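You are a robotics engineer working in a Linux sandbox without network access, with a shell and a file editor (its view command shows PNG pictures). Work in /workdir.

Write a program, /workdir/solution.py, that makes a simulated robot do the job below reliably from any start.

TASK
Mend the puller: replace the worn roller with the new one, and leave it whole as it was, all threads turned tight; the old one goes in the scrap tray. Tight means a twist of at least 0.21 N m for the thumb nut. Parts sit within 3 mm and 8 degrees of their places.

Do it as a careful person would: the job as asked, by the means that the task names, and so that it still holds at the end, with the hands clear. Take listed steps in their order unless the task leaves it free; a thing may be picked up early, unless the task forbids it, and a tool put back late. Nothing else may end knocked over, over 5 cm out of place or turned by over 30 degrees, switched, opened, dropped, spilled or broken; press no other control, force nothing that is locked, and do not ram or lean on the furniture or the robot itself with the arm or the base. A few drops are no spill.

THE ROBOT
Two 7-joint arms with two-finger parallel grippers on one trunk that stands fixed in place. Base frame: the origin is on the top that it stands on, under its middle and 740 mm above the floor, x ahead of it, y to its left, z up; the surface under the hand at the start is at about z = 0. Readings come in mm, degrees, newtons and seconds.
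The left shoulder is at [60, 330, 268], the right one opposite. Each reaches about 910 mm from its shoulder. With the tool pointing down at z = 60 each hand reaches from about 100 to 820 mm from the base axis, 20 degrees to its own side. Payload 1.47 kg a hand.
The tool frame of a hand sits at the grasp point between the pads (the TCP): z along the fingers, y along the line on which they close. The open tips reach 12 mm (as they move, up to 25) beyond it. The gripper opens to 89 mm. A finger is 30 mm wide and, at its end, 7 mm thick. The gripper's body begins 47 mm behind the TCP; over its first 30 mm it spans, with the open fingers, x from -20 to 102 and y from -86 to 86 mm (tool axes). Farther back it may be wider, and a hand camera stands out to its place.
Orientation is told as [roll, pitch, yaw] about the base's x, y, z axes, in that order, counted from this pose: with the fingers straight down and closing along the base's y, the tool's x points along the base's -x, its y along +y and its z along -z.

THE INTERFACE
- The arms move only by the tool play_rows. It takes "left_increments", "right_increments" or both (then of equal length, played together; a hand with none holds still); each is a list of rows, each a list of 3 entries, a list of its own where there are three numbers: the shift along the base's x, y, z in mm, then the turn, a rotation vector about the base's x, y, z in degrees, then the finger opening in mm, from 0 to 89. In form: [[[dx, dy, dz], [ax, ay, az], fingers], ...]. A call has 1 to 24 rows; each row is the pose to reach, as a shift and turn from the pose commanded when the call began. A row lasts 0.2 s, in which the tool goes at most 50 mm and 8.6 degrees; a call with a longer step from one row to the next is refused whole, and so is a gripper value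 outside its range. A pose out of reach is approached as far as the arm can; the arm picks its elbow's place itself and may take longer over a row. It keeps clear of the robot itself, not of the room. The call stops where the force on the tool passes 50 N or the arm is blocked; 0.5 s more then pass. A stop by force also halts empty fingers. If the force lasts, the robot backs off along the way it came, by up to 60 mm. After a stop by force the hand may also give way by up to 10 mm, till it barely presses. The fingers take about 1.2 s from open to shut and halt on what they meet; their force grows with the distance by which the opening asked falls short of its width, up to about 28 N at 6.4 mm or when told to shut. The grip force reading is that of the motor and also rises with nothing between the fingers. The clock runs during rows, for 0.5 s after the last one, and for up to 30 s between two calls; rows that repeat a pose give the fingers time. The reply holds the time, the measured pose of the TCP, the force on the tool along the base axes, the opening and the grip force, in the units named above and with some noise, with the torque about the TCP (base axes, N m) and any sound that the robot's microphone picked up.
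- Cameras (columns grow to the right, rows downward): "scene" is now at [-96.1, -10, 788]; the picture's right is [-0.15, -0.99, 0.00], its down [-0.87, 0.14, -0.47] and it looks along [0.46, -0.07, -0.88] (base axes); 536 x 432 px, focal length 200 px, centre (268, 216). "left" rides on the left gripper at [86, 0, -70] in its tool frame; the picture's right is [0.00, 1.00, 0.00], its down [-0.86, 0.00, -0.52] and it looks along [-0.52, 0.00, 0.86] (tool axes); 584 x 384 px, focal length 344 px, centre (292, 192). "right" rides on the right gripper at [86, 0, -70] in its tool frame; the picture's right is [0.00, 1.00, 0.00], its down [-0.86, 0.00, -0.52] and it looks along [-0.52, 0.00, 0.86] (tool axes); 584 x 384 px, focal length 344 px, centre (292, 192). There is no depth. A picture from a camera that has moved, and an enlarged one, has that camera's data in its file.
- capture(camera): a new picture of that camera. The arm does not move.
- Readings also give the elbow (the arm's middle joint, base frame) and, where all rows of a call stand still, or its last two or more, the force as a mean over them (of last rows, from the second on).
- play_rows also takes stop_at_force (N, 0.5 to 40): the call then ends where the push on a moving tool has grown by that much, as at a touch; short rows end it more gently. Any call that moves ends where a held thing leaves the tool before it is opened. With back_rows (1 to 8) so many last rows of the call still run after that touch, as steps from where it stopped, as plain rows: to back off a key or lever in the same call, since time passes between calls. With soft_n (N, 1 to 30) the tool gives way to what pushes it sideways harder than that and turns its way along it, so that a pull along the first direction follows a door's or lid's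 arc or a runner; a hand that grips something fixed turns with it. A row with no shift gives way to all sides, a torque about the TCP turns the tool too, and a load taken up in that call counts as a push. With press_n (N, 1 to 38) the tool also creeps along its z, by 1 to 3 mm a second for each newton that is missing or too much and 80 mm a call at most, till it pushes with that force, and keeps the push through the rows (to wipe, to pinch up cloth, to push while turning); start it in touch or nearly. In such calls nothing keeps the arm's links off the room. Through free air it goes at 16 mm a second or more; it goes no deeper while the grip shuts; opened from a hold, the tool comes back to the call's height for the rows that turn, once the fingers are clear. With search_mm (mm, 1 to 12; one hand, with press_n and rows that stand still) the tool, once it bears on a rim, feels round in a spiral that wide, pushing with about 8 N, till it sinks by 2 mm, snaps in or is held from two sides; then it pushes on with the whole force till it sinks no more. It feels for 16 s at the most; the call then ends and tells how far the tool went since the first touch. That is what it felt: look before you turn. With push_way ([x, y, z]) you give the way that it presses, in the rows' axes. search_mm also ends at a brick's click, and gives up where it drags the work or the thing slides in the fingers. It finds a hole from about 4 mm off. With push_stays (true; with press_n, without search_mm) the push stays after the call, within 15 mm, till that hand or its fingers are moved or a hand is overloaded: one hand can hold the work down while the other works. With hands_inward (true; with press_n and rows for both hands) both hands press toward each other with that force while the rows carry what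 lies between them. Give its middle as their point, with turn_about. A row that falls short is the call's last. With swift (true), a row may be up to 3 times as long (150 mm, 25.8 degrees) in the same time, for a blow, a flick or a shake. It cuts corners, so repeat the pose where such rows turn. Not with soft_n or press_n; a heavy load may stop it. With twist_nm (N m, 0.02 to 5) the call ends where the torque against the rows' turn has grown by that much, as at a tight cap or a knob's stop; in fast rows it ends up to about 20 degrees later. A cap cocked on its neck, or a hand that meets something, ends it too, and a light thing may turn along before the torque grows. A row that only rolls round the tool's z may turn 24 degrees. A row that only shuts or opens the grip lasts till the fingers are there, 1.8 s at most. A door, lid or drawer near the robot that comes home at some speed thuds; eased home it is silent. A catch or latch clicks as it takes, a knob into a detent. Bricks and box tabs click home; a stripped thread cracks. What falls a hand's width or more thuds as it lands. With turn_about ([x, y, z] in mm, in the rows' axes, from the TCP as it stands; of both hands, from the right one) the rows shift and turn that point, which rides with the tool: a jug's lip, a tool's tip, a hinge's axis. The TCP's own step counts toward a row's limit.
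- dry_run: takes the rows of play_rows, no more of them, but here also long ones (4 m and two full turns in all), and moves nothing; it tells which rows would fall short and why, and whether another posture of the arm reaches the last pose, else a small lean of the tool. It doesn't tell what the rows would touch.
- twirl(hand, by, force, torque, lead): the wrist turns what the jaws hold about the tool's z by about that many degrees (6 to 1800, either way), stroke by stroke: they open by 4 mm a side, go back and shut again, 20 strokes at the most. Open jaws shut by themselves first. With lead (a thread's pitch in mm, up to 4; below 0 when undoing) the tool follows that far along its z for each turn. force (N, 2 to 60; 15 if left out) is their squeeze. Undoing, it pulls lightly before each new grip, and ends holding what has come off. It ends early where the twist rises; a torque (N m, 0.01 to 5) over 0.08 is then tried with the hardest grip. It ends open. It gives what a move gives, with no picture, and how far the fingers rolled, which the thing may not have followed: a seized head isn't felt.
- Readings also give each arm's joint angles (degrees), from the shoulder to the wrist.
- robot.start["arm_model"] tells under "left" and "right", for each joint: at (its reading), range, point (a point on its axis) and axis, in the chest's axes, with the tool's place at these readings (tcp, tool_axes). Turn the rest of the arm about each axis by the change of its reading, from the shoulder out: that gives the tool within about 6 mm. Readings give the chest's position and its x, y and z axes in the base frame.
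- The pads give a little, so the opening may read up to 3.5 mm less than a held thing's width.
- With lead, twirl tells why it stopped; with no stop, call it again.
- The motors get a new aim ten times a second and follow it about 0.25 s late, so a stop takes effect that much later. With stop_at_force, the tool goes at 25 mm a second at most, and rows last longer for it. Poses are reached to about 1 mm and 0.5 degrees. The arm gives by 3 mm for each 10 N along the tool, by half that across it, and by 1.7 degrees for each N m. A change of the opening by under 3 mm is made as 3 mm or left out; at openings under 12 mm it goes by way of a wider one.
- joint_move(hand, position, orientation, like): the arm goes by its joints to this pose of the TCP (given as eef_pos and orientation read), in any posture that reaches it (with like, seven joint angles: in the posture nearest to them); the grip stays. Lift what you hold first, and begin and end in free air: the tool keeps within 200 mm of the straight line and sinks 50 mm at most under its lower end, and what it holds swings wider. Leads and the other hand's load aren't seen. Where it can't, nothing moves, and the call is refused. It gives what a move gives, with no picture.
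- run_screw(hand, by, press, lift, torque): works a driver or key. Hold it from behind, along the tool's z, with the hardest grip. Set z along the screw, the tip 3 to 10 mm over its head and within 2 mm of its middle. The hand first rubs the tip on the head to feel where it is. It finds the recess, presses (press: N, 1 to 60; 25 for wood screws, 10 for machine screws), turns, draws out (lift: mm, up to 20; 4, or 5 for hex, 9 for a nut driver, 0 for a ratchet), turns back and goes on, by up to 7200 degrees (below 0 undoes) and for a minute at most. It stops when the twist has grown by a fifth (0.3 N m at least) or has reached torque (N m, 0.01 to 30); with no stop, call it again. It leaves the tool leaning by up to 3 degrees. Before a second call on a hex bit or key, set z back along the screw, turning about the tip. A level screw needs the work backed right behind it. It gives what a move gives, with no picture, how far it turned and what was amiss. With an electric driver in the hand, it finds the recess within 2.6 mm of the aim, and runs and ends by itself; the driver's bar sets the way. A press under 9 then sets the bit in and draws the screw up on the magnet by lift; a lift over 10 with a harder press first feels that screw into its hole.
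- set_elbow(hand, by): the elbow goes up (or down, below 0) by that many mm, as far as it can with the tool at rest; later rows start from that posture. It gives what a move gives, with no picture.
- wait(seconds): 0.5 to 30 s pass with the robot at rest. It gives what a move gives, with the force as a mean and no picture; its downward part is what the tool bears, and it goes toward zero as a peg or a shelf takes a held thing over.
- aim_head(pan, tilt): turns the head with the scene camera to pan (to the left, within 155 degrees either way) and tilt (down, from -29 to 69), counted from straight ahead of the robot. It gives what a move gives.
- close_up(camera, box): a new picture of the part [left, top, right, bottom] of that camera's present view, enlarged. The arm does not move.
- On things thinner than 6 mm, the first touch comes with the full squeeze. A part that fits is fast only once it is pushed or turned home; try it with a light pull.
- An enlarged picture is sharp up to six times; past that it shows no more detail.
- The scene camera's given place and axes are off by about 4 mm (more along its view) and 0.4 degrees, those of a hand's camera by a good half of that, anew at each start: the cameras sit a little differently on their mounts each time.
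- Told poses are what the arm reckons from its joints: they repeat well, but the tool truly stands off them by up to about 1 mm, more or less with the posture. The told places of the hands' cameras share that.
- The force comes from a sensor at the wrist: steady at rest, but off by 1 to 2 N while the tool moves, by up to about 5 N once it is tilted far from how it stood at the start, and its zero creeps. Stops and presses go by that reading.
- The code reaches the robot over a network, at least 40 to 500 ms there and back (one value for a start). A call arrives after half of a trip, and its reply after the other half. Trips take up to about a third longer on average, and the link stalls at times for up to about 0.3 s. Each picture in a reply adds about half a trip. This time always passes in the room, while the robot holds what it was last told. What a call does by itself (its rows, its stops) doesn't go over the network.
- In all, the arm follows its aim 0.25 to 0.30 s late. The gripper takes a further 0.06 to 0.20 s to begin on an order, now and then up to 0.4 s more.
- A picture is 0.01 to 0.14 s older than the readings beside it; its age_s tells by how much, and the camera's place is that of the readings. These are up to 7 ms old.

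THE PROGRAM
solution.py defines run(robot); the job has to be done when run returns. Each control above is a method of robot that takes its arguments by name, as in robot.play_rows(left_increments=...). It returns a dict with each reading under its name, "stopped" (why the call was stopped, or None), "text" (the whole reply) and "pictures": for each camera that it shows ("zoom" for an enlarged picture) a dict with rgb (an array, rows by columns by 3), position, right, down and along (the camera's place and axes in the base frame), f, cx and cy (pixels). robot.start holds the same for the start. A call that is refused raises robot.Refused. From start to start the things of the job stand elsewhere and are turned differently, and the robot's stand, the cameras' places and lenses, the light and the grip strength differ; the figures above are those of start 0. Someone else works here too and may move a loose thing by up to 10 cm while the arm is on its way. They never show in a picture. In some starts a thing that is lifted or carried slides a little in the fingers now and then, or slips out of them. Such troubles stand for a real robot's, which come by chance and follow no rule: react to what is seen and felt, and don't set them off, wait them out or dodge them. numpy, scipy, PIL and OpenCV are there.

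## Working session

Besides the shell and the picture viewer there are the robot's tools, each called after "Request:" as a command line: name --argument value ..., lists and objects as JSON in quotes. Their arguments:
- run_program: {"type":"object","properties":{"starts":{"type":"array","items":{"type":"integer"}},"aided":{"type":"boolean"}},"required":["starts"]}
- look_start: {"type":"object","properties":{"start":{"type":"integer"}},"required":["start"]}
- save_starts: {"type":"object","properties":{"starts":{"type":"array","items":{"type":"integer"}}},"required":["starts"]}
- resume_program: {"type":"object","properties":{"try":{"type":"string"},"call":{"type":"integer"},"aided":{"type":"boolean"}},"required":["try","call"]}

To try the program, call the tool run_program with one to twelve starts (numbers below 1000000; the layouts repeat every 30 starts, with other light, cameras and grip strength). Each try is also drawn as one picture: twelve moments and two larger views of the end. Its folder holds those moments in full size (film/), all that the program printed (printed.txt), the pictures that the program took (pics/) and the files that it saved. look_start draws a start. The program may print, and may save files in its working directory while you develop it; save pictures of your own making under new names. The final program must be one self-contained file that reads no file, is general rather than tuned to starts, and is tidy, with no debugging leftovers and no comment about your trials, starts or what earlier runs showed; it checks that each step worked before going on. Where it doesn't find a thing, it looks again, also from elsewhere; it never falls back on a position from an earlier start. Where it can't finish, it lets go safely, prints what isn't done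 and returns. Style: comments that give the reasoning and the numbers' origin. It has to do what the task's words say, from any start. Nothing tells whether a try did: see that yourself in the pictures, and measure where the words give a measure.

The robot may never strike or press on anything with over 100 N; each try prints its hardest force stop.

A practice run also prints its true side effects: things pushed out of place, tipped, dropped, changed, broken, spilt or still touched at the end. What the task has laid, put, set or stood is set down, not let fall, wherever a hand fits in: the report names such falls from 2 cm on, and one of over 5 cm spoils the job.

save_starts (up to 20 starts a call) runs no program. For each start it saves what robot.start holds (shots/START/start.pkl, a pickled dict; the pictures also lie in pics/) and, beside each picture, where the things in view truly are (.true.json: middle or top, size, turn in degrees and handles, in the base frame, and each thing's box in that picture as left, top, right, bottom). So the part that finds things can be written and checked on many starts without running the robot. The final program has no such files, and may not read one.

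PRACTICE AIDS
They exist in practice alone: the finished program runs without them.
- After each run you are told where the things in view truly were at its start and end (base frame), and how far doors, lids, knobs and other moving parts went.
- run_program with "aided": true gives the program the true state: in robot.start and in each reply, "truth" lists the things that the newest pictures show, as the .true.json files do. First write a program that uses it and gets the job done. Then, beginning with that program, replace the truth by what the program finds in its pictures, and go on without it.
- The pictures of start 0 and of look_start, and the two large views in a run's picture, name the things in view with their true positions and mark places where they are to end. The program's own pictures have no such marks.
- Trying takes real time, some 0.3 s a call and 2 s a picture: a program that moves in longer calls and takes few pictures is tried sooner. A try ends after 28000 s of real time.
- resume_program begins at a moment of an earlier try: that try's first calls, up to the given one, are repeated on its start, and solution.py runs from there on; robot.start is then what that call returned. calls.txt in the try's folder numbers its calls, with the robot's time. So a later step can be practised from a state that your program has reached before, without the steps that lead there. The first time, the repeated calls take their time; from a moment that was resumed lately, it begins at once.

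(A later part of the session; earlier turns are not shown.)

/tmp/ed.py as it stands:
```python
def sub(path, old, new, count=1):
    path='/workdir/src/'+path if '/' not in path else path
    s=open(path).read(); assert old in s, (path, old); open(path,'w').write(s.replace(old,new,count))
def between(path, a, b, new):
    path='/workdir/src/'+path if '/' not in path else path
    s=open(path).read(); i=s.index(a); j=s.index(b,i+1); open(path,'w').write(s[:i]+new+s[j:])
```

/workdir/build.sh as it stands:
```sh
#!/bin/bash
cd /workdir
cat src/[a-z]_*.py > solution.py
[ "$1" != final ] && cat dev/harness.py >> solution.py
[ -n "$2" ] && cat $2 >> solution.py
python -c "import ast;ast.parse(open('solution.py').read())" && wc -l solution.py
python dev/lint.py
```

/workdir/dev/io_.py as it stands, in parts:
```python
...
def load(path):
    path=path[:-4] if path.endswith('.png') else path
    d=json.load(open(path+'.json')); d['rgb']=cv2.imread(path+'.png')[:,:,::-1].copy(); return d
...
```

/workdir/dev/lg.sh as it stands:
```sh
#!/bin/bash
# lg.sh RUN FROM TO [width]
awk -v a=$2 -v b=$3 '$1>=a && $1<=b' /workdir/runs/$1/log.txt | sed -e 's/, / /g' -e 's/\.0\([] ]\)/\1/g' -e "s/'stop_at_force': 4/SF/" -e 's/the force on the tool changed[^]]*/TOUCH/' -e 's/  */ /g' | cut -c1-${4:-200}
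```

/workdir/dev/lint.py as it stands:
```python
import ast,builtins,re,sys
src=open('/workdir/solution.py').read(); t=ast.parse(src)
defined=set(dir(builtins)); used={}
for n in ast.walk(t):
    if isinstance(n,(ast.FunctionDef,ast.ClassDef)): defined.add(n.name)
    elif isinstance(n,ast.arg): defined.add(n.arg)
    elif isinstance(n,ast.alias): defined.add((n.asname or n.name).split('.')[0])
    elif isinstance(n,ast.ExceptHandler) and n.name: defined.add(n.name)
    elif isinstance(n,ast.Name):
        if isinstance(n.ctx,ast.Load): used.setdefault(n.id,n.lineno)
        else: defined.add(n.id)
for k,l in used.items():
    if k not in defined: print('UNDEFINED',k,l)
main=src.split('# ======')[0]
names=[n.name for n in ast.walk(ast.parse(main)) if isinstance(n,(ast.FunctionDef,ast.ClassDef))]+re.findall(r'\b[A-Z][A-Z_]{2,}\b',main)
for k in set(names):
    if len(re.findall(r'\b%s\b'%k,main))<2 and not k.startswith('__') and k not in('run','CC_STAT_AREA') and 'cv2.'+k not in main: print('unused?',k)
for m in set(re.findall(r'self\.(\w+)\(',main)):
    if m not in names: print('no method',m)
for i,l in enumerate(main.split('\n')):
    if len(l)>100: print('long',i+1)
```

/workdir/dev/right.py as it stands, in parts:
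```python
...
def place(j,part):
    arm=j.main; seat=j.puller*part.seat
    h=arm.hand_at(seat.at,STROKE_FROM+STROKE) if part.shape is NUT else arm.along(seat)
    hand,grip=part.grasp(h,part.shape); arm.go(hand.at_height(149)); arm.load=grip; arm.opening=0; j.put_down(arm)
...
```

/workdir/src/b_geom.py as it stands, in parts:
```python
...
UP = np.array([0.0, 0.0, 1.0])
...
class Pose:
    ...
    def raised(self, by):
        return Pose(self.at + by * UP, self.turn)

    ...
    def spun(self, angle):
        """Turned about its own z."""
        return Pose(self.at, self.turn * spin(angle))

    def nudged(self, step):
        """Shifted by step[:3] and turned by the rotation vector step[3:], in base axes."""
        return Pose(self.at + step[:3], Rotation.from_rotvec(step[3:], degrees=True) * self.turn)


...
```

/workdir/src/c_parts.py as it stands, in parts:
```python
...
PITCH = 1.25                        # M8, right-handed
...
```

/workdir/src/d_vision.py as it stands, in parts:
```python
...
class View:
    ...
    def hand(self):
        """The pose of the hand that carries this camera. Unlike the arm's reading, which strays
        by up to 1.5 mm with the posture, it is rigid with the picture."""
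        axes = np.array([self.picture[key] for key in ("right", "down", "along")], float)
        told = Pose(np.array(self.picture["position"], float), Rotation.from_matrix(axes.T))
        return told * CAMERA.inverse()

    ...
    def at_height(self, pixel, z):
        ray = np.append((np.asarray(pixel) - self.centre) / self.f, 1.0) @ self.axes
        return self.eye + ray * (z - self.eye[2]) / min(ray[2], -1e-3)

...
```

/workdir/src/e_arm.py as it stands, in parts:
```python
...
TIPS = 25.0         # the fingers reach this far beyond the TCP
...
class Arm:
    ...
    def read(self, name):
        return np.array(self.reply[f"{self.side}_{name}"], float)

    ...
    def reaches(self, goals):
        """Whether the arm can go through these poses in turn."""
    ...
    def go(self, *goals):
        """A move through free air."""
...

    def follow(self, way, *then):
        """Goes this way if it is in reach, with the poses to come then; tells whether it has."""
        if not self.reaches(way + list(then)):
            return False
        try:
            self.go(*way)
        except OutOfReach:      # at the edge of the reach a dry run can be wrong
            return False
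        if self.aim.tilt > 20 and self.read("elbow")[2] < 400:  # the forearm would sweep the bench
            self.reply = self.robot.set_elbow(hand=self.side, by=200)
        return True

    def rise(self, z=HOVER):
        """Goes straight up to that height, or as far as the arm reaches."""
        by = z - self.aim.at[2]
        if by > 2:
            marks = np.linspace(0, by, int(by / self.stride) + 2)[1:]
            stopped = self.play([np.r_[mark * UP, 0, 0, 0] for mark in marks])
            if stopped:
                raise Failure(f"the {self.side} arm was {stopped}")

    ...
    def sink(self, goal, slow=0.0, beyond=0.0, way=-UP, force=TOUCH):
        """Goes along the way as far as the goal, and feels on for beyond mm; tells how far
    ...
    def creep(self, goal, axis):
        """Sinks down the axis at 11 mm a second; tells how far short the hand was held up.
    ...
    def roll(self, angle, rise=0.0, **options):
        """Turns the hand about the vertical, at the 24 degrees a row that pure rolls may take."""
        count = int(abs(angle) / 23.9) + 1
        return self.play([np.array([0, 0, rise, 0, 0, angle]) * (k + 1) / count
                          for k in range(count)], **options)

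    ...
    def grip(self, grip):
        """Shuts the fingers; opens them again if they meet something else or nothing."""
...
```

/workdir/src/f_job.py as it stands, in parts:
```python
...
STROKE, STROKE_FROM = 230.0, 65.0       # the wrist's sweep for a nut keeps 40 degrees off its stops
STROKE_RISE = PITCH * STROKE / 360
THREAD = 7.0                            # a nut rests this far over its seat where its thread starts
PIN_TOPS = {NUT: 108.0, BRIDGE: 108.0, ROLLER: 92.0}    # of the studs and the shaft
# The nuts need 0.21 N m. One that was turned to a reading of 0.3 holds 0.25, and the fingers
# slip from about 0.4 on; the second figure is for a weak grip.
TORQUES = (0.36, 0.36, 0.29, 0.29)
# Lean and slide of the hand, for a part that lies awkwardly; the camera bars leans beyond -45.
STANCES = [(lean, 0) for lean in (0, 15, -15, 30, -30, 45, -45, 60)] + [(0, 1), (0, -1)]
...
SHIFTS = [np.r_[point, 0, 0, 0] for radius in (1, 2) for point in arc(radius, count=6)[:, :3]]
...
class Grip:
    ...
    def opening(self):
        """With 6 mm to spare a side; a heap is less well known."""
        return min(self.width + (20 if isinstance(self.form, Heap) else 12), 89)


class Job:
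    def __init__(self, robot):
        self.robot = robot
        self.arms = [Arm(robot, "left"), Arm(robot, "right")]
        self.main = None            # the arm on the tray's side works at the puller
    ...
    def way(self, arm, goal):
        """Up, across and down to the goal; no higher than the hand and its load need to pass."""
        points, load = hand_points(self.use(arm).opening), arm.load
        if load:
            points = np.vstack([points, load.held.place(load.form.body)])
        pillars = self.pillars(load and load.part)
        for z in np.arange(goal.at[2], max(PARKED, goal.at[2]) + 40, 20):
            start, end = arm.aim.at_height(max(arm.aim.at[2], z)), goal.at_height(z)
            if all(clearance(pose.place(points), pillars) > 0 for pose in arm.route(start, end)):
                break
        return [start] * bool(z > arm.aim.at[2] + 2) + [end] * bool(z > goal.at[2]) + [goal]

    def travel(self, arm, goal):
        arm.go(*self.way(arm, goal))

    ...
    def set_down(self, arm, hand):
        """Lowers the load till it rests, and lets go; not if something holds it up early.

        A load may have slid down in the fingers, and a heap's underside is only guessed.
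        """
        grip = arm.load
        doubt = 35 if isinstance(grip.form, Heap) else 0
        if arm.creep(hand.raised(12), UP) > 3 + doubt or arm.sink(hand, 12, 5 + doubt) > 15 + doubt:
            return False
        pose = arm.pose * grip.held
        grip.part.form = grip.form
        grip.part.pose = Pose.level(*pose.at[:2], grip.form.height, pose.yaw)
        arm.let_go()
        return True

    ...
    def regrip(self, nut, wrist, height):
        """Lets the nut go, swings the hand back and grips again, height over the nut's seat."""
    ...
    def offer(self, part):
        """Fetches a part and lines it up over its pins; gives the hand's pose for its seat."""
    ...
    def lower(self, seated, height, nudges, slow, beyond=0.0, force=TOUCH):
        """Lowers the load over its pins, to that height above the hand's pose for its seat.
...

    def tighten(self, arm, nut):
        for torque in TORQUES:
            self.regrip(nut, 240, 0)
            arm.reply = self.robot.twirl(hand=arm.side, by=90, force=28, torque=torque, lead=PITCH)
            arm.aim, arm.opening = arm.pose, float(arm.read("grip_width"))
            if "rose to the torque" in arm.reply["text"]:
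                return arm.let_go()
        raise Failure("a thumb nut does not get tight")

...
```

```bash
cd /workdir && for f in runs/037*/log.txt; do echo -n "$f: "; awk '/>> scrap/{s=1} /fit_roller/{s=0} s && /set_down.*=/{print}' $f | sed -e 's/  */ /g' | cut -d' ' -f2,7-13 | tr '\n' ';' ; echo; done | cut -c1-330; cat dev/fk.py | head -60
```

```text
runs/037_start59/log.txt: 178 right <256.08 -257.98 57.00 y-94.2 t0.1>) =;189 right <320.00 -60.00 53.00 y-133.9 t0.0>) =;210 right <259.48 -259.99 57.00 y-94.2 t0.0>) =;219 right <320.00 -60.00 53.00 y-133.9 t0.0>) =;240 right <259.40 -259.04 57.00 y-94.3 t0.1>) =;249 right <320.00 -60.00 53.00 y-133.9 t0.0>) =;270 right <259.2
runs/037_start60/log.txt: 174 right <356.13 -256.64 57.00 y-93.8 t0.1>) =;
runs/037_start61/log.txt: 186 right <358.76 -256.55 57.00 y-94.0 t0.1>) =;
runs/037_start62/log.txt: 196 right <357.60 -157.86 57.00 y-94.0 t0.0>) =;
runs/037_start63/log.txt: 176 right <207.80 -157.71 57.00 y-94.0 t0.1>) =;
runs/037_start64/log.txt: 180 right <258.53 -158.65 57.00 y-94.0 t0.0>) =;
runs/037_start65/log.txt: 174 right <306.29 -254.15 57.00 y-94.0 t0.0>) =;
runs/037_start66/log.txt: 195 right <259.05 -261.64 57.00 y-93.8 t0.1>) =;207 right <360.00 180.00 53.00 y-120.5 t0.0>) =;229 right <259.07 -260.43 57.00 y-94.1 t0.0>) =;239 right <360.00 180.00 53.00 y-120.5 t0.0>) =;261 right <258.97 -262.67 57.00 y-93.9 t0.0>) =;271 right <360.00 180.00 53.00 y-120.5 t0.0>) =;293 right <259.0
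runs/037_start67/log.txt: 173 right <256.92 -206.81 57.00 y-94.4 t0.1>) =;
runs/037_start68/log.txt: 174 right <306.93 -207.88 57.00 y-94.0 t0.1>) =;
runs/037_start69/log.txt: 177 right <304.54 -255.01 57.00 y-94.1 t0.0>) =;
runs/037_start70/log.txt: 177 right <309.30 -360.08 57.00 y86.1 t0.0>) =;186 right <280.00 100.00 53.00 y-117.1 t0.0>) =;194 right <240.00 100.00 53.00 y-112.7 t0.0>) =;202 right <320.00 100.00 53.00 y-103.2 t0.0>) =;210 right <280.00 100.00 53.00 y-153.1 t0.0>) =;218 right <280.00 100.00 53.00 y-81.1 t0.0>) =;226 right <240.00 
import pickle,numpy as np,glob
from scipy.spatial.transform import Rotation as R
from scipy.optimize import least_squares
s=pickle.load(open(sorted(glob.glob('/workdir/shots/*/start.pkl'))[0],'rb'))
def fk(q,side='right'):
    m=s['arm_model'][side]; T=np.eye(4); pts=[];axs=[]
    for k in range(7):
        p=np.array(m['point'][k],float);a=np.array(m['axis'][k],float)
        pts.append(T[:3,:3]@p+T[:3,3]);axs.append(T[:3,:3]@a)
        r=R.from_rotvec(a/np.linalg.norm(a)*(q[k]-m['at'][k]),degrees=True).as_matrix(); M=np.eye(4);M[:3,:3]=r;M[:3,3]=p-r@p;T=T@M
    c=np.array(s['chest position'])
    tcp=T[:3,:3]@np.array(m['tcp'])+T[:3,3]+c
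    A=T[:3,:3]@np.array(m['tool_axes']).T@np.diag([-1,1,-1])
    return tcp,A,np.array(pts)+c,np.array(axs)
def ik(at,ori,j137,side='right'):
    W=R.from_euler('xyz',ori,degrees=True); best=None
    rng=np.random.default_rng(0)
    for _ in range(30):
        def f(q):
            t,A,_,_=fk(q,side); return np.r_[t-at,(R.from_matrix(A)*W.inv()).as_rotvec(degrees=True)*3,(q[[0,2,6]]-j137)]
        r=least_squares(f,[j137[0],rng.uniform(-60,60),j137[1],rng.uniform(20,170),rng.uniform(-180,180),rng.uniform(-90,170),j137[2]])
        if best is None or r.cost<best.cost: best=r
    return best.x,best.cost
if __name__=='__main__':
    np.set_printoptions(precision=0,suppress=True,linewidth=200)
    print({k:v for k,v in s['arm_model']['right'].items()})
    for at,ori,j in [([145.2,20.2,67],[2.8,65.5,-62.8],[-58,49,-32]),([361.1,17.8,45.5],[1.8,65.1,-91.3],[-31,42,-33]),([361.4,-35.7,43.6],[-.1,65.1,-135.8],[5,35,-35]),([366.1,59.2,51.5],[1.9,65.3,-88.2],[-25,44,-27])]:
        q,c=ik(np.array(at),ori,np.array(j)); t,A,p,a=fk(q); print(q,round(c,1)); print(p[3:], (p[4:]-t)@A, np.round(a[4:]@A*100),sep='\n')
```

```bash
cd /workdir && cat > dev/exp_tray.py <<'E'


def _run(robot):
    job = Job(robot)
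    job.main = arm = job.arms[1]
    arm.opening = 0.0
    def show(tag):
        print(tag, arm.read("joint angles"), arm.read("elbow"), "reaches", arm.reaches([arm.aim.at_height(57)]),
              [arm.reaches([arm.aim.spun(t), arm.aim.spun(t).at_height(57)]) for t in (-180, -30, 30)],
              [arm.reaches([arm.aim.nudged(np.r_[dx, dy, 0, 0, 0, 0]), arm.aim.nudged(np.r_[dx, dy, 0, 0, 0, 0]).at_height(57)]) for dx, dy in ((20, 0), (0, 30), (0, -30))])
    show("at first")
    for by in (200, -40, 200):
        arm.reply = robot.set_elbow(hand="right", by=by)
        show("elbow %d" % by)
E
./build.sh dev dev/exp_tray.py; grep -n "joint\|set_el" runs/037_start59/log.txt | cut -c1-260 | head -30
```

```text
1708 solution.py
```

Request:
resume_program --try "037_start59" --call 175

```text
start 59: the program ran to its end; ended at 374 s after 31 calls; force stops 0; side effects: roller worn is still touched; picture: runs/038_start59/film.png
truly, at the start (base frame, mm): knurled roller middle [230.0, -13.0, 52.0], turned -90.0 degrees; new roller middle [122.0, 80.0, 30.0], turned 156.0 degrees; bearing bridge middle [230.0, 10.0, 89.0], turned -90.0 degrees; thumb nut middle [230.0, 82.0, 102.0], turned -90.0 degrees; thumb nut middle [230.0, -62.0, 102.0], turned -90.0 degrees; worn roller middle [230.0, 33.0, 52.0], turned -90.0 degrees; scrap tray top [260.0, -260.0, 4.0], turned -94.0 degrees; scrap tray middle [260.0, -260.0, 20.0], turned -94.0 degrees; film puller leaflet middle [509.0, 6.0, 133.0], turned -105.0 degrees
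truly, at the end (base frame, mm): knurled roller middle [230.0, -13.0, 52.0], turned -90.0 degrees; new roller middle [122.0, 80.0, 30.0], turned 156.0 degrees; bearing bridge middle [341.0, 100.0, 5.0], turned -87.0 degrees; thumb nut middle [121.0, -79.0, 8.0], turned -81.0 degrees; thumb nut middle [301.0, 241.0, 8.0], turned -90.0 degrees; worn roller middle [256.0, -259.0, 243.0], turned -94.0 degrees; scrap tray top [260.0, -260.0, 4.0], turned -94.0 degrees; scrap tray middle [260.0, -260.0, 20.0], turned -94.0 degrees; film puller leaflet middle [509.0, 6.0, 133.0], turned -105.0 degrees; hinge rod middle [217.0, 1039.0, 19.0], turned -90.0 degrees; hinge rod middle [183.0, 1039.0, 19.0], turned -90.0 degrees; hinge rod middle [251.0, 1039.0, 19.0], turned -90.0 degrees; hinge rod middle [149.0, 1039.0, 19.0], turned -90.0 degrees; rod rest middle [200.0, 1045.0, 10.0], turned -90.0 degrees
at first [  2.5 -58.3  11.8 152.8  10.1  84.9 -78.2] [-163.  -328.9  466. ] reaches True [False, True, True] [True, True, True]
elbow 200 [ 12.2 -57.1   5.3 153.1   4.5  83.8 -71.4] [-153.8 -371.   470.8] reaches True [False, True, True] [True, True, True]
elbow -40 [-21.6 -65.1  25.7 151.5  23.2  91.1 -95.7] [-159.9 -218.1  434. ] reaches True [False, True, True] [True, True, True]
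elbow 200 [  8.7 -57.3   7.6 153.    6.5  84.1 -73.9] [-156.8 -356.   470. ] reaches True [False, True, True] [True, True, True]
t=372 calls=31
```

```bash
cd /workdir && sed -n '1,6p' runs/037_start59/calls.txt | cut -c1-200; grep -n -E "^ *(17[0-9]|16[0-9])[ :.]" runs/037_start59/calls.txt | cut -c1-160; head -5 runs/038_start59/log.txt | cut -c1-250; ls runs/037_start59 runs/038_start59; cat runs/038_start59/calls.txt | head -5 | cut -c1-200
```

```text
1 0.1 s dry_run
2 5.8 s play_rows
3 8.6 s play_rows
4 10.5 s joint_move
5 11.6 s play_rows
6 11.8 s dry_run
160:160 334.2 s play_rows
161:161 335.8 s play_rows
162:162 337.1 s play_rows
163:163 338.2 s play_rows
164:164 341.6 s play_rows
165:165 343.6 s play_rows
166:166 345.2 s play_rows
167:167 346.1 s play_rows
168:168 347.4 s play_rows
169:169 348.4 s play_rows
170:170 349.6 s play_rows
171:171 350.6 s play_rows
172:172 354.6 s play_rows
173:173 355.5 s play_rows
174:174 360.3 s play_rows
175:175 360.5 s capture
176:176 365.3 s play_rows
177:177 370.2 s play_rows
178:178 372.5 s play_rows
179:179 373.2 s dry_run
   1    0.0   dry right every row is in reach
   2    0.0   dry right right hand would fall short: row 12, 13, 14, 15, 16, 17, 18, 19, 20 (row 12: the arm would meet the robot's body; short by 15.0 mm and 27.0 degrees; another posture of the arm reaches the last pose)
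   3    0.0   dry right every row is in reach
   4    0.0   dry right every row is in reach
   5    0.0   dry right every row is in reach
runs/037_start59:
calls.txt
film
film.png
log.txt
pics
printed.txt
solution.py

runs/038_start59:
calls.txt
film
film.png
log.txt
pics
printed.txt
solution.py
1 0.1 s dry_run
2 5.8 s play_rows
3 8.6 s play_rows
4 10.5 s joint_move
5 11.6 s play_rows
```

```bash
cd /workdir && cat > dev/exp_tray.py <<'E'


class _Done(BaseException): pass
_sd = Job.set_down
def _probe(self, arm, hand):
    if arm.load.part is not self.worn:
        return _sd(self, arm, hand)
    def show(tag):
        print(tag, arm.read("joint angles"), arm.read("elbow"), "reaches", arm.reaches([arm.aim.at_height(57)]),
              [(t, int(arm.reaches([arm.aim.spun(t), arm.aim.spun(t).at_height(57)]))) for t in (-180, -135, -90, -45, 45, 80)],
              [arm.reaches([arm.aim.nudged(np.r_[dx, dy, 0, 0, 0, 0]), arm.aim.nudged(np.r_[dx, dy, 0, 0, 0, 0]).at_height(57)]) for dx, dy in ((15, 0), (0, 30), (0, -30))])
    show("at first")
    for by in (200, 200):
        arm.reply = self.robot.set_elbow(hand="right", by=by)
        show("elbow %d" % by)
    print(_sd(self, arm, hand), arm.read("joint angles"))
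    raise _Done
Job.set_down = _probe
_run0 = _run
def _run(robot):
    try: _run0(robot)
    except _Done: pass
E
./build.sh dev dev/exp_tray.py
```

```text
1716 solution.py
```

Request:
run_program --starts '[59,66]'

```text
start 59: the program ran to its end; ended at 376 s after 206 calls; force stops 0; side effects: none; picture: runs/039_start59/film.png
truly, at the start (base frame, mm): knurled roller middle [230.0, -13.0, 52.0], turned -90.0 degrees; new roller middle [122.0, 80.0, 30.0], turned 156.0 degrees; bearing bridge middle [230.0, 10.0, 89.0], turned -90.0 degrees; thumb nut middle [230.0, 82.0, 102.0], turned -90.0 degrees; thumb nut middle [230.0, -62.0, 102.0], turned -90.0 degrees; worn roller middle [230.0, 33.0, 52.0], turned -90.0 degrees; scrap tray top [260.0, -260.0, 4.0], turned -94.0 degrees; scrap tray middle [260.0, -260.0, 20.0], turned -94.0 degrees; film puller leaflet middle [509.0, 6.0, 133.0], turned -105.0 degrees
truly, at the end (base frame, mm): knurled roller middle [230.0, -13.0, 52.0], turned -90.0 degrees; new roller middle [122.0, 80.0, 30.0], turned 156.0 degrees; bearing bridge middle [340.0, 80.0, 5.0], turned -88.0 degrees; thumb nut middle [300.0, 220.0, 8.0], turned -90.0 degrees; thumb nut middle [120.0, -80.0, 8.0], turned -81.0 degrees; worn roller middle [256.0, -259.0, 34.0], turned -94.0 degrees; scrap tray top [260.0, -260.0, 4.0], turned -94.0 degrees; scrap tray middle [260.0, -260.0, 20.0], turned -94.0 degrees; film puller leaflet middle [509.0, 6.0, 133.0], turned -105.0 degrees; hinge rod middle [217.0, 1039.0, 19.0], turned -90.0 degrees; hinge rod middle [183.0, 1039.0, 19.0], turned -90.0 degrees; hinge rod middle [251.0, 1039.0, 19.0], turned -90.0 degrees; hinge rod middle [149.0, 1039.0, 19.0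], turned -90.0 degrees; rod rest middle [200.0, 1045.0, 10.0], turned -90.0 degrees
at first [ 12.9 -56.9   6.6 167.    6.   69.8 -71.5] [-153.  -373.1  472.1] reaches True [(-180, 0), (-135, 1), (-90, 1), (-45, 1), (45, 1), (80, 1)] [True, True, True]
elbow 200 [ 13.  -56.8   6.7 166.9   6.   69.8 -71.4] [-153.  -373.1  472.1] reaches True [(-180, 0), (-135, 1), (-90, 1), (-45, 1), (45, 1), (80, 1)] [True, True, True]
elbow 200 [ 13.  -56.8   6.7 166.9   6.   69.8 -71.4] [-153.  -373.1  472.1] reaches True [(-180, 0), (-135, 1), (-90, 1), (-45, 1), (45, 1), (80, 1)] [True, True, True]
True [ 14.1 -57.    5.5 166.9   5.   69.8 -70.6]
t=376 calls=206

start 66: the program ran to its end; ended at 362 s after 209 calls; force stops 0; side effects: none; picture: runs/039_start66/film.png
truly, at the start (base frame, mm): knurled roller middle [230.0, -13.0, 52.0], turned -90.0 degrees; new roller middle [346.0, 89.0, 30.0], turned -91.0 degrees; bearing bridge middle [230.0, 10.0, 89.0], turned -90.0 degrees; thumb nut middle [230.0, 82.0, 102.0], turned -90.0 degrees; thumb nut middle [230.0, -62.0, 102.0], turned -90.0 degrees; worn roller middle [230.0, 33.0, 52.0], turned -90.0 degrees; scrap tray top [260.0, -260.0, 4.0], turned -94.0 degrees; scrap tray middle [260.0, -260.0, 20.0], turned -94.0 degrees; film puller leaflet middle [555.0, -30.0, 133.0], turned -90.0 degrees
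truly, at the end (base frame, mm): knurled roller middle [230.0, -13.0, 52.0], turned -90.0 degrees; new roller middle [346.0, 89.0, 30.0], turned -91.0 degrees; bearing bridge middle [341.0, -60.0, 5.0], turned -100.0 degrees; thumb nut middle [121.0, 81.0, 8.0], turned -111.0 degrees; thumb nut middle [281.0, 182.0, 8.0], turned -91.0 degrees; worn roller middle [260.0, -262.0, 34.0], turned -94.0 degrees; scrap tray top [260.0, -260.0, 4.0], turned -94.0 degrees; scrap tray middle [260.0, -260.0, 20.0], turned -94.0 degrees; film puller leaflet middle [555.0, -30.0, 133.0], turned -90.0 degrees
at first [-99.7  83.7 133.7 162.  -46.4  96.2 -19. ] [  49.  -619.8  336.1] reaches True [(-180, 1), (-135, 1), (-90, 1), (-45, 1), (45, 0), (80, 0)] [True, True, False]
elbow 200 [-152.8   56.3  172.3  166.6   -6.8   69.6  -61.1] [-128.  -434.   473.9] reaches True [(-180, 1), (-135, 1), (-90, 1), (-45, 1), (45, 1), (80, 0)] [True, True, True]
elbow 200 [-152.7   56.3  172.2  166.5   -6.8   69.6  -61. ] [-128.  -434.9  473.8] reaches True [(-180, 1), (-135, 1), (-90, 1), (-45, 1), (45, 1), (80, 0)] [True, True, True]
True [-132.2   61.7  154.   165.7  -23.7   74.6  -45. ]
t=362 calls=209
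```

```bash
cd /workdir && cat > /tmp/e1.py <<'E'
exec(open('/tmp/ed.py').read())
between('e_arm.py', '    def follow(self, way, *then):', '    def rise(self', '''    def travel(self, way):
        """Goes this way. If the elbow has sunk on it, it is lifted again, as the forearm would
        sweep the bench or meet the robot's body."""
        self.go(*way)
        if self.read("elbow")[2] < 400:     # at its highest it is 470 to 570 mm up
            self.reply = self.robot.set_elbow(hand=self.side, by=200)

    def follow(self, way, *then):
        """Goes this way if it is in reach, with the poses to come then; tells whether it has."""
        if not self.reaches(way + list(then)):
            return False
        try:
            self.travel(way)
        except OutOfReach:      # at the edge of the reach a dry run can be wrong
            return False
        return True

''')
sub('f_job.py', '''        arm.go(*self.way(arm, goal))''', '''        arm.travel(self.way(arm, goal))''')
sub('f_job.py', '''        return min(self.width + (20 if isinstance(self.form, Heap) else 12), 89)
''', '''        return min(self.width + (20 if isinstance(self.form, Heap) else 12), 89)

    @property
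    def sag(self):
        """How far the part can slide down unnoticed: till the tips hold only 4 mm of it."""
        return max(TIPS + self.held.at[2] - 4, 0)
''')
sub('f_job.py', '''            points = np.vstack([points, load.held.place(load.form.body)])
''', '''            body = load.held.place(load.form.body)
            points = np.vstack([points, body, body - load.sag * UP])
''')
sub('f_job.py', '''        if arm.creep(hand.raised(12), UP) > 3 + doubt or arm.sink(hand, 12, 5 + doubt) > 15 + doubt:
''', '''        early = max(grip.sag, 15) + doubt
        if arm.creep(hand.raised(12), UP) + 12 > early or arm.sink(hand, 12, 5 + doubt) > early:
''')
sub('f_job.py', '''            arm.reply = self.robot.twirl(hand=arm.side, by=90, force=28, torque=torque, lead=PITCH)
''', '''            arm.reply = self.robot.twirl(hand=arm.side, by=270, force=28, torque=torque, lead=PITCH)
''')
E
python /tmp/e1.py && ./build.sh dev && grep -h "twir" runs/037_start63/log.txt | sed -e 's/, / /g' -e 's/  */ /g' | cut -c1-420 | head -8; sed -n 1,12p dev/plan.py
```

```text
1706 solution.py
 295 610.3 twir r {'hand': 'right' 'by': 90 'force': 28 'torque': 0.36 'lead': 1.25} -> [179.5 182.3 120.2] [0.1 0.0 -45.6] F [-0.2 0.6 0.2] M 0.01 w 44.9 j137 [-60 133 -73] ['fingers rolled: 39.0' 'strokes: 2' 'stopped: the twist at the wrist rose to the torque asked for']
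 359 748.3 twir r {'hand': 'right' 'by': 90 'force': 28 'torque': 0.36 'lead': 1.25} -> [179.5 37.8 120.5] [-0.2 0.3 -137.6] F [0.0 0.8 0.3] M -0.01 w 44.9 j137 [-37 110 48] ['fingers rolled: 90.0' 'strokes: 2']
 364 760.8 twir r {'hand': 'right' 'by': 90 'force': 28 'torque': 0.36 'lead': 1.25} -> [180.5 38.4 121.4] [-0.1 -0.1 -138.1] F [-0.1 0.8 0.2] M -0.01 w 44.9 j137 [-35 108 49] ['fingers rolled: 90.0' 'strokes: 2']
 369 773.3 twir r {'hand': 'right' 'by': 90 'force': 28 'torque': 0.29 'lead': 1.25} -> [180.4 38.3 120.1] [0.2 0.3 -137.6] F [-0.1 0.6 0.2] M -0.01 w 44.9 j137 [-35 108 50] ['fingers rolled: 90.0' 'strokes: 2']
 374 786.0 twir r {'hand': 'right' 'by': 90 'force': 28 'torque': 0.29 'lead': 1.25} -> [180.8 38.3 120.5] [-0.2 -0.2 -138.4] F [-0.1 0.5 0.0] M -0.02 w 44.9 j137 [-35 107 50] ['fingers rolled: 90.0' 'strokes: 2']
 481 1027.5 twir r {'hand': 'right' 'by': 90 'force': 28 'torque': 0.36 'lead': 1.25} -> [180.3 39.3 120.1] [0.0 0.3 -100.8] F [-0.4 0.5 0.5] M -0.01 w 42.7 j137 [-12 80 -44] ['fingers rolled: 51.0' 'strokes: 2' 'stopped: the twist at the wrist rose to the torque asked for']
exec(open('/workdir/dev/v.py').read())
import pickle,time
class Fake:
    class Refused(Exception): pass
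    def __init__(s,n): s.start=pickle.load(open(f'/workdir/shots/{n}/start.pkl','rb'))
class A(Arm):
    def reaches(self,goals): return all(np.linalg.norm(g.place([0,0,247])-self.shoulder)<720 and gap(g.at,self.shoulder)>170 for g in goals)
    def park(self,swivel=0): pass
    def follow(self,way,*then):
        ok=self.reaches(way+list(then))
        if ok: self.go(*way)
        return ok
```

```bash
cd /workdir && cat > dev/exp_twirl.py <<'E'


def _screw_on(self, nut):
    arm, height = self.main, THREAD
    self.lower(self.offer(nut), THREAD, SHIFTS, 15, 3)
    while height > (1.5 if nut is self.nuts[0] else 2.3):
        arm.roll(-STROKE, -STROKE_RISE, twist_nm=0.1)
        height -= STROKE_RISE
        self.regrip(nut, STROKE_FROM + STROKE, height)
    self.tighten(arm, nut)
Job.screw_on = _screw_on
E
./build.sh dev dev/exp_twirl.py
```

```text
1717 solution.py
```

Request:
run_program --starts '[66,70]' --aided true

```text
start 66: the simulator could not run this start; take another

start 70: the simulator could not run this start; take another
```

```bash
cd /workdir; ls runs | tail -5; ls runs/040* 2>/dev/null | head; df -h /workdir /tmp | cat; free -m; python -c "import ast;ast.parse(open('solution.py').read());print('ok')"; du -sh runs
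```

```text
038_start59
039_start59
039_start66
040_start66
040_start70
runs/040_start66:
log.txt
pics
printed.txt
solution.py

runs/040_start70:
log.txt
pics
printed.txt
Filesystem      Size  Used Avail Use% Mounted on
/dev/vda        252G  5.5G   76G   7% /
/dev/vda        252G  5.5G   76G   7% /
               total        used        free      shared  buff/cache   available
Mem:            3984         375        3527          13         333        3608
Swap:              0           0           0
ok
4.0G	runs
```

```bash
cd /workdir && for s in 66 70; do echo == $s; cat runs/040_start$s/printed.txt | tail -5; wc -l runs/040_start$s/log.txt; tail -6 runs/040_start$s/log.txt | cut -c1-260; ls runs/040_start$s/pics | wc -l; done; du -sh runs/* | sort -h | tail -4
```

```text
== 66
163 runs/040_start66/log.txt
 103  197.5    play r 10 [0.0, 0.0, 0.0] [0.0, 0.0, -230.0] 40.4  -> [228.9, -61.8, 122.3] [0.1, 0.2, 122.3] F [0.5, -0.5, 0.2] M -0.02 w 40.0 j137 [-81, 138, 134] 
 104  198.9    play r 1 [0.0, 0.0, 0.0] [0.0, 0.0, 0.0] 0  -> [229.0, -61.8, 122.1] [0.0, 0.2, 122.6] F [1.5, 0.1, 0.5] M 0.01 w 28.1 j137 [-81, 138, 134] 
 105  201.7    play r 10 [0.0, 0.0, 0.8] [0.0, 0.0, 230.0] 0  -> [230.1, -62.3, 123.1] [0.0, -0.1, -7.2] F [2.6, -1.8, 1.1] M 0.0 w 28.1 j137 [-48, 110, -69] 
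 106  202.9    play r 1 [0.0, 0.0, 0.0] [0.0, 0.0, 0.0] 40.4  -> [229.1, -61.3, 123.0] [0.0, -0.1, -7.2] F [0.4, -0.6, 0.1] M -0.02 w 40.0 j137 [-48, 110, -69] 
 107  205.5    play r 10 [0.0, 0.0, -0.0] [0.0, 0.0, -230.0] 40.4  -> [229.2, -61.7, 123.2] [0.0, 0.2, 122.3] F [0.7, -0.4, 0.2] M 0.0 w 40.0 j137 [-82, 138, 134] 
 108  206.9    play r 1 [0.0, 0.0, 0.0] [0.0, 0.0, 0.0] 0  -> [229.2, -61.7, 123.1] [0.0, 0.2, 122.5] F [0.8, -0.1, 0.3] M 0.03 w 28.8 j137 [-82, 138, 134] 
34
== 70
162 runs/040_start70/log.txt
 103  187.6    play r 1 [0.0, 0.0, 0.0] [0.0, 0.0, 0.0] 0  -> [279.7, -161.6, 122.6] [-0.1, -0.2, 102.6] F [-0.6, 0.1, 0.4] M 0.04 w 28.4 j137 [-29, 64, 68] 
 104  190.3    play r 10 [0.0, 0.0, 0.8] [0.0, 0.0, 230.0] 0  -> [280.1, -162.1, 122.9] [0.1, -0.2, -27.2] F [-0.1, -2.7, 0.1] M -0.02 w 27.6 j137 [7, 33, -134] 
 105  191.5    play r 1 [0.0, 0.0, 0.0] [0.0, 0.0, 0.0] 40.4  -> [279.7, -161.6, 123.2] [0.0, 0.2, -27.4] F [-0.3, 0.1, 0.2] M 0.01 w 40.0 j137 [7, 33, -134] 
 106  194.1    play r 10 [0.0, 0.0, -0.0] [0.0, 0.0, -230.0] 40.4  -> [279.8, -161.4, 123.6] [-0.3, 0.2, 102.2] F [-0.6, 0.1, -0.1] M 0.01 w 40.0 j137 [-29, 64, 69] 
 107  195.3    play r 1 [0.0, 0.0, 0.0] [0.0, 0.0, 0.0] 0  -> [280.0, -161.6, 123.5] [0.3, 0.1, 102.3] F [-0.2, -0.6, -0.2] M 0.04 w 28.8 j137 [-30, 64, 69] 
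 108  197.9    play r 10 [0.0, 0.0, 0.8] [0.0, 0.0, 230.0] 0  -> [280.3, -162.0, 123.9] [0.1, -0.1, -27.0] F [-2.0, -3.0, 2.0] M -0.02 w 27.6 j137 [7, 32, -134] 
34
90M	runs/028_start13
122M	runs/022_start24
159M	runs/022_start19
168M	runs/022_start6
```

Request:
run_program --starts '[126,130]' --aided true

```text
start 126: the program ran to its end; ended at 1343 s after 625 calls; force stops 0; side effects: none; picture: runs/041_start126/film.png
truly, at the start (base frame, mm): knurled roller middle [230.0, -13.0, 52.0], turned -90.0 degrees; new roller middle [346.0, 89.0, 30.0], turned -91.0 degrees; bearing bridge middle [230.0, 10.0, 89.0], turned -90.0 degrees; thumb nut middle [230.0, 82.0, 102.0], turned -90.0 degrees; thumb nut middle [230.0, -62.0, 102.0], turned -90.0 degrees; worn roller middle [230.0, 33.0, 52.0], turned -90.0 degrees; scrap tray top [260.0, -260.0, 4.0], turned -94.0 degrees; film puller leaflet middle [555.0, -30.0, 133.0], turned -90.0 degrees; scrap tray middle [260.0, -260.0, 20.0], turned -94.0 degrees
truly, at the end (base frame, mm): knurled roller middle [230.0, -13.0, 52.0], turned -90.0 degrees; new roller middle [230.0, 33.0, 52.0], turned -90.0 degrees; bearing bridge middle [230.0, 10.0, 89.0], turned -90.0 degrees; thumb nut middle [230.0, 82.0, 102.0], turned -169.0 degrees; thumb nut middle [230.0, -62.0, 104.0], turned -129.0 degrees; worn roller middle [259.0, -259.0, 34.0], turned -94.0 degrees; scrap tray top [260.0, -260.0, 4.0], turned -94.0 degrees; hinge rod middle [217.0, 1039.0, 19.0], turned -90.0 degrees; hinge rod middle [183.0, 1039.0, 19.0], turned -90.0 degrees; hinge rod middle [251.0, 1039.0, 19.0], turned -90.0 degrees; hinge rod middle [149.0, 1039.0, 19.0], turned -90.0 degrees; rod rest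 middle [200.0, 1045.0, 10.0], turned -90.0 degrees
Stopped, as the right arm does not reach [230. -63. 121.]. Not done: screw the second nut tight
t=1343 calls=625

start 130: the program ran to its end; ended at 939 s after 401 calls; force stops 0; side effects: none; picture: runs/041_start130/film.png
truly, at the start (base frame, mm): knurled roller middle [280.0, -113.0, 52.0], turned -90.0 degrees; new roller middle [138.0, 65.0, 30.0], turned 122.0 degrees; bearing bridge middle [280.0, -90.0, 89.0], turned -90.0 degrees; thumb nut middle [280.0, -18.0, 102.0], turned -90.0 degrees; thumb nut middle [280.0, -162.0, 102.0], turned -90.0 degrees; worn roller middle [280.0, -67.0, 52.0], turned -90.0 degrees; scrap tray top [310.0, -360.0, 4.0], turned -94.0 degrees; film puller leaflet middle [545.0, -56.0, 133.0], turned -74.0 degrees; scrap tray middle [310.0, -360.0, 20.0], turned -94.0 degrees
truly, at the end (base frame, mm): knurled roller middle [280.0, -113.0, 52.0], turned -90.0 degrees; new roller middle [280.0, -67.0, 52.0], turned 149.0 degrees; bearing bridge middle [281.0, -90.0, 89.0], turned -90.0 degrees; thumb nut middle [280.0, -18.0, 102.0], turned 9.0 degrees; thumb nut middle [280.0, -162.0, 102.0], turned -14.0 degrees; worn roller middle [310.0, -356.0, 34.0], turned 86.0 degrees; scrap tray top [310.0, -360.0, 4.0], turned -94.0 degrees
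The puller is mended.
t=938 calls=401
```

```bash
cd /workdir && grep -h "twir\|set_ \|!!" runs/041_start126/log.txt runs/041_start130/log.txt | sed -e 's/, / /g' -e 's/  */ /g' -e "s/'hand': 'right' //" -e "s/'force': 28 //" | cut -c1-330 | head -50
```

```text
 169 347.2 set_ r {'by': 200} -> [257.7 -259.1 180.0] [0.0 0.1 -93.8] F [-0.2 0.3 -1.3] M -0.01 w 43.3 j137 [-145 166 -55] ['right hand out of reach approached as far as the arm can: row 1']
 245 495.5 !! go Dropped (thumb nut)
 245 495.5 !! offer Dropped (thumb nut)
 256 515.9 set_ r {'by': 200} -> [210.7 -743.3 329.5] [0.2 0.0 110.2] F [0.2 0.5 0.2] M 0.01 w 63.5 j137 [-172 115 17] ['right hand out of reach approached as far as the arm can: row 1']
 377 790.0 twir r {'by': 270 'torque': 0.36 'lead': 1.25} -> [229.4 81.8 120.4] [0.2 -0.3 -142.4] F [0.0 0.4 0.0] M -0.01 w 42.2 j137 [23 45 34] ['fingers rolled: 270.0' 'strokes: 3']
 382 813.3 twir r {'by': 270 'torque': 0.36 'lead': 1.25} -> [229.5 81.7 120.3] [-0.1 0.1 -142.5] F [-0.1 0.1 0.0] M -0.01 w 42.2 j137 [27 40 34] ['fingers rolled: 270.0' 'strokes: 3']
 387 830.3 twir r {'by': 270 'torque': 0.29 'lead': 1.25} -> [230.1 81.5 121.0] [-0.3 0.3 -56.3] F [0.3 0.2 0.0] M -0.01 w 42.2 j137 [22 46 -52] ['fingers rolled: 1.0' 'strokes: 2' 'stopped: the twist at the wrist rose to the torque asked for']
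 439 944.5 twir r {'by': 270 'torque': 0.36 'lead': 1.25} -> [230.4 -61.8 120.2] [0.1 0.2 27.5] F [0.1 0.2 0.1] M 0.0 w 44.1 j137 [-11 67 170] ['fingers rolled: 270.0' 'strokes: 2']
 442 952.7 !! go OutOfReach (the right arm does not reach [230. -63. 121.])
 442 952.7 !! tighten OutOfReach (the right arm does not reach [230. -63. 121.])
 526 1132.2 twir r {'by': 270 'torque': 0.36 'lead': 1.25} -> [230.4 -61.9 120.4] [-0.2 -0.1 27.3] F [0.1 0.3 -0.5] M 0.0 w 42.9 j137 [-13 69 168] ['fingers rolled: 270.0' 'strokes: 2']
 529 1140.5 !! go OutOfReach (the right arm does not reach [230. -63. 121.])
 529 1140.5 !! tighten OutOfReach (the right arm does not reach [230. -63. 121.])
 615 1318.8 twir r {'by': 270 'torque': 0.36 'lead': 1.25} -> [230.6 -61.7 120.3] [-0.2 -0.1 27.5] F [0.1 0.6 -0.3] M 0.0 w 42.9 j137 [-13 69 168] ['fingers rolled: 270.0' 'strokes: 2']
 618 1326.6 !! go OutOfReach (the right arm does not reach [230. -63. 121.])
 618 1326.6 !! tighten OutOfReach (the right arm does not reach [230. -63. 121.])
 322 697.9 twir r {'by': 270 'torque': 0.36 'lead': 1.25} -> [280.8 -18.3 120.0] [0.2 0.1 -155.1] F [-0.5 0.5 0.2] M 0.0 w 42.0 j137 [10 45 22] ['fingers rolled: 270.0' 'strokes: 3']
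 327 722.1 twir r {'by': 270 'torque': 0.36 'lead': 1.25} -> [280.8 -18.3 120.1] [0.4 -0.1 -155.2] F [-0.4 0.3 0.2] M -0.01 w 42.0 j137 [9 46 23] ['fingers rolled: 270.0' 'strokes: 3']
 332 741.0 twir r {'by': 270 'torque': 0.29 'lead': 1.25} -> [281.1 -18.7 120.5] [-0.4 0.0 -62.3] F [-0.6 0.4 0.3] M -0.01 w 42.5 j137 [21 33 -68] ['fingers rolled: 30.0' 'strokes: 2' 'stopped: the twist at the wrist rose to the torque asked for']
 383 866.4 twir r {'by': 270 'torque': 0.36 'lead': 1.25} -> [280.2 -162.5 119.9] [0.1 -0.2 -172.8] F [-0.5 -0.1 0.6] M 0.0 w 42.0 j137 [6 34 11] ['fingers rolled: 270.0' 'strokes: 3']
 388 890.3 twir r {'by': 270 'torque': 0.36 'lead': 1.25} -> [280.2 -162.4 120.0] [0.1 -0.3 -172.8] F [-0.3 -0.2 0.4] M -0.01 w 42.0 j137 [12 28 15] ['fingers rolled: 270.0' 'strokes: 3']
 393 921.9 twir r {'by': 270 'torque': 0.29 'lead': 1.25} -> [279.9 -162.5 120.4] [0.0 -0.2 -172.0] F [-0.1 0.1 0.1] M 0.0 w 42.0 j137 [15 24 16] ['fingers rolled: 260.0' 'strokes: 4' 'stopped: the twist at the wrist rose to the torque asked for']
```

```bash
cd /workdir && cat > /tmp/e2.py <<'E'
exec(open('/tmp/ed.py').read())
sub('f_job.py', 'by=270, force=28', 'by=180, force=28')
between('f_job.py', '# The nuts need 0.21', '# Lean and slide', '''# Each half turn's torque. The nuts need 0.21 N m, and one that was turned to a reading of 0.3
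# holds 0.25. The fingers slip from about 0.4 on, so the last ones allow for a weak grip.
TORQUES = (0.36,) * 4 + (0.29,) * 2
''')
sub('f_job.py', '''    def tighten(self, arm, nut):
''', '''    def tighten(self, arm, nut):
        """Turns a nut that is at most 3 mm from its seat till the torque is felt."""
''')
E
python /tmp/e2.py && ./build.sh dev dev/exp_twirl.py; grep -n "twirl" -B4 -A6 src/f_job.py; dev/lg.sh 041_start126 243 262 220 | grep -v "fit \|land" | head -40
```

```text
1718 solution.py
700-    def tighten(self, arm, nut):
701-        """Turns a nut that is at most 3 mm from its seat till the torque is felt."""
702-        for torque in TORQUES:
703-            self.regrip(nut, 240, 0)
704:            arm.reply = self.robot.twirl(hand=arm.side, by=180, force=28, torque=torque, lead=PITCH)
705-            arm.aim, arm.opening = arm.pose, float(arm.read("grip_width"))
706-            if "rose to the torque" in arm.reply["text"]:
707-                return arm.let_go()
708-        raise Failure("a thumb nut does not get tight")
709-
710-    # ---- the whole
 243 491.9 play r 18 [-0 -0 -40] [0 0 0] 42.4 {SF.0} -> [119.5 79.1 26.8] [0.2 -0.1 -134.1] F [0 0.7 0] M 0 w 42.6 j137 [-67 150 25] 
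 243 491.9 << sink (right <119.69 79.16 27.00 y-134.3 t0.0> 40) = -0.20
 243 491.9 << creep (right <119.69 79.16 27.00 y-134.3 t0.0> [0. 0. 1.]) = -0.20
 244 493.3 play r 1 [0 0 0] [0 0 0] 0 -> [119.5 78.9 26.7] [0.3 -0.2 -134.1] F [0 0.5 0.2] M 0 w 27.7 j137 [-67 150 25] 
 244 493.3 << take ( thumb nut right 0 0 0) = True
 244 493.3 << pick ( thumb nut) = right
 244 493.3 << fetch ( thumb nut) = right
 245 495.5 play r 7 [-0 0 122] [-0 -0 -0] 0 -> [119.9 79 148.8] [0.2 -0.1 -134.1] F [-0.1 0.4 0.2] M -0.01 w 0 j137 [-60 142 39] ['heard: thud' 'stopped in row 7 (right hand): the held thing left the tool; the commanded 
 245 495.5 !! go Dropped (thumb nut)
 245 495.5 !! offer Dropped (thumb nut)
 246 497.4 play r 1 [0 0 0] [0 0 0] 64 -> [120 79.1 149.3] [0.2 -0.1 -134.1] F [0.1 0.5 0.1] M 0 w 63.5 j137 [-60 142 39] 
 247 498.3 play r 1 [0 0 31.2] [0 0 0] 64 -> [119.7 78.3 180.2] [0.2 -0.1 -134.1] F [-0.1 0.3 0] M 0 w 63.5 j137 [-59 142 42] 
 247 498.3 >> inspect ( thumb nut)
 248 500.2 play r 6 [109.8 2.3 0] [0.2 0.2 44.3] 64 -> [229.7 81.7 180] [-0.1 -0.2 -89.8] F [0.1 0.6 0] M 0 w 63.8 j137 [-57 126 -21] 
 249 500.2 capture {'camera': 'right'} 
 250 503.2 play r 10 [-0 -0.1 0] [0 -0.1 -70] 64 -> [229.9 81.3 180.1] [0 -0.2 -159.9] F [0 0.3 0.3] M 0 w 63.8 j137 [-55 123 49] 
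 251 503.2 capture {'camera': 'right'} 
 251 503.2 >> search ( thumb nut)
 251 503.2 >> bulks ( thumb nut red)
 251 503.2 << bulks ( thumb nut red) = (array array array array)
 252 505.3 play r 5 [0 0 150] [0 0 0] 64 -> [229.5 80.9 330.3] [0 -0.1 -159.7] F [0.1 0.4 0.3] M 0 w 63.5 j137 [-55 128 55] 
 253 505.3 dry right every row is in reach
 254 510.9 play r 24 [109.1 -522 -0] [-0 -0 -58.5] 64 -> [339.3 -440.8 330.1] [-0.2 0.2 141.6] F [0.2 0.4 -0.1] M 0 w 63.5 j137 [-115 137 68] 
 255 514.2 play r 13 [-128.3 -302.7 0] [-0 -0 -31.7] 64 -> [209.9 -743.9 329.9] [-0.1 -0.1 110.1] F [0 0 -0.1] M 0.01 w 63.5 j137 [-133 127 50] 
 256 515.9 set_ r {'hand': 'right' 'by': 200} -> [210.7 -743.3 329.5] [0.2 0 110.2] F [0.2 0.5 0.2] M 0.01 w 63.5 j137 [-172 115 17] ['right hand out of reach approached as far as the arm can: row 1']
 257 519.1 join r {'hand': 'right' 'position': [210.48886306329425 -743.3647531457996 329.99999999999994] 'orientation': [0 0 109.99999999999999] 'like': [-70 0 0 100 0 80 0]} -> [210 -743 330] [-0.1 0 110.2] F [0 0.4 0.
 258 520.3 aim_head {'pan': 0 'tilt': 62} 
 259 520.3 capture {'camera': 'scene'} 
 260 520.3 close_up {'camera': 'scene' 'box': [141 117 394 321]} 
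 260 520.3 >> examine ( thumb nut <115.89 10.25 16.00 y0 t0.0> (array array array array))
 260 520.3 >> views_round ( <115.89 10.25 16.00 y0 t0.0>)
 261 520.3 dry right every row is in reach
 262 526.4 play r 24 [124.2 534.7 -61.7] [-0 0.1 20.9] 64 -> [334.6 -208.5 268] [0.1 0.2 130.8] F [0 0.5 -0.2] M 0 w 63.5 j137 [-35 42 40] 
```

Request:
run_program --starts '[126]' --aided true

```text
start 126: the program ran to its end; ended at 874 s after 416 calls; force stops 0; side effects: none; picture: runs/042_start126/film.png
truly, at the start (base frame, mm): knurled roller middle [230.0, -13.0, 52.0], turned -90.0 degrees; new roller middle [346.0, 89.0, 30.0], turned -91.0 degrees; bearing bridge middle [230.0, 10.0, 89.0], turned -90.0 degrees; thumb nut middle [230.0, 82.0, 102.0], turned -90.0 degrees; thumb nut middle [230.0, -62.0, 102.0], turned -90.0 degrees; worn roller middle [230.0, 33.0, 52.0], turned -90.0 degrees; scrap tray top [260.0, -260.0, 4.0], turned -94.0 degrees; film puller leaflet middle [555.0, -30.0, 133.0], turned -90.0 degrees; scrap tray middle [260.0, -260.0, 20.0], turned -94.0 degrees
truly, at the end (base frame, mm): knurled roller middle [230.0, -13.0, 52.0], turned -90.0 degrees; new roller middle [230.0, 33.0, 52.0], turned -91.0 degrees; bearing bridge middle [230.0, 10.0, 89.0], turned 90.0 degrees; thumb nut middle [230.0, 82.0, 102.0], turned 20.0 degrees; thumb nut middle [230.0, -62.0, 102.0], turned -4.0 degrees; worn roller middle [259.0, -259.0, 34.0], turned -94.0 degrees; scrap tray top [260.0, -260.0, 4.0], turned -94.0 degrees; hinge rod middle [217.0, 1039.0, 19.0], turned -90.0 degrees; hinge rod middle [183.0, 1039.0, 19.0], turned -90.0 degrees; hinge rod middle [251.0, 1039.0, 19.0], turned -90.0 degrees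; hinge rod middle [149.0, 1039.0, 19.0], turned -90.0 degrees; rod rest middle [200.0, 1045.0, 10.0], turned -90.0 degrees
The puller is mended.
t=874 calls=416
```

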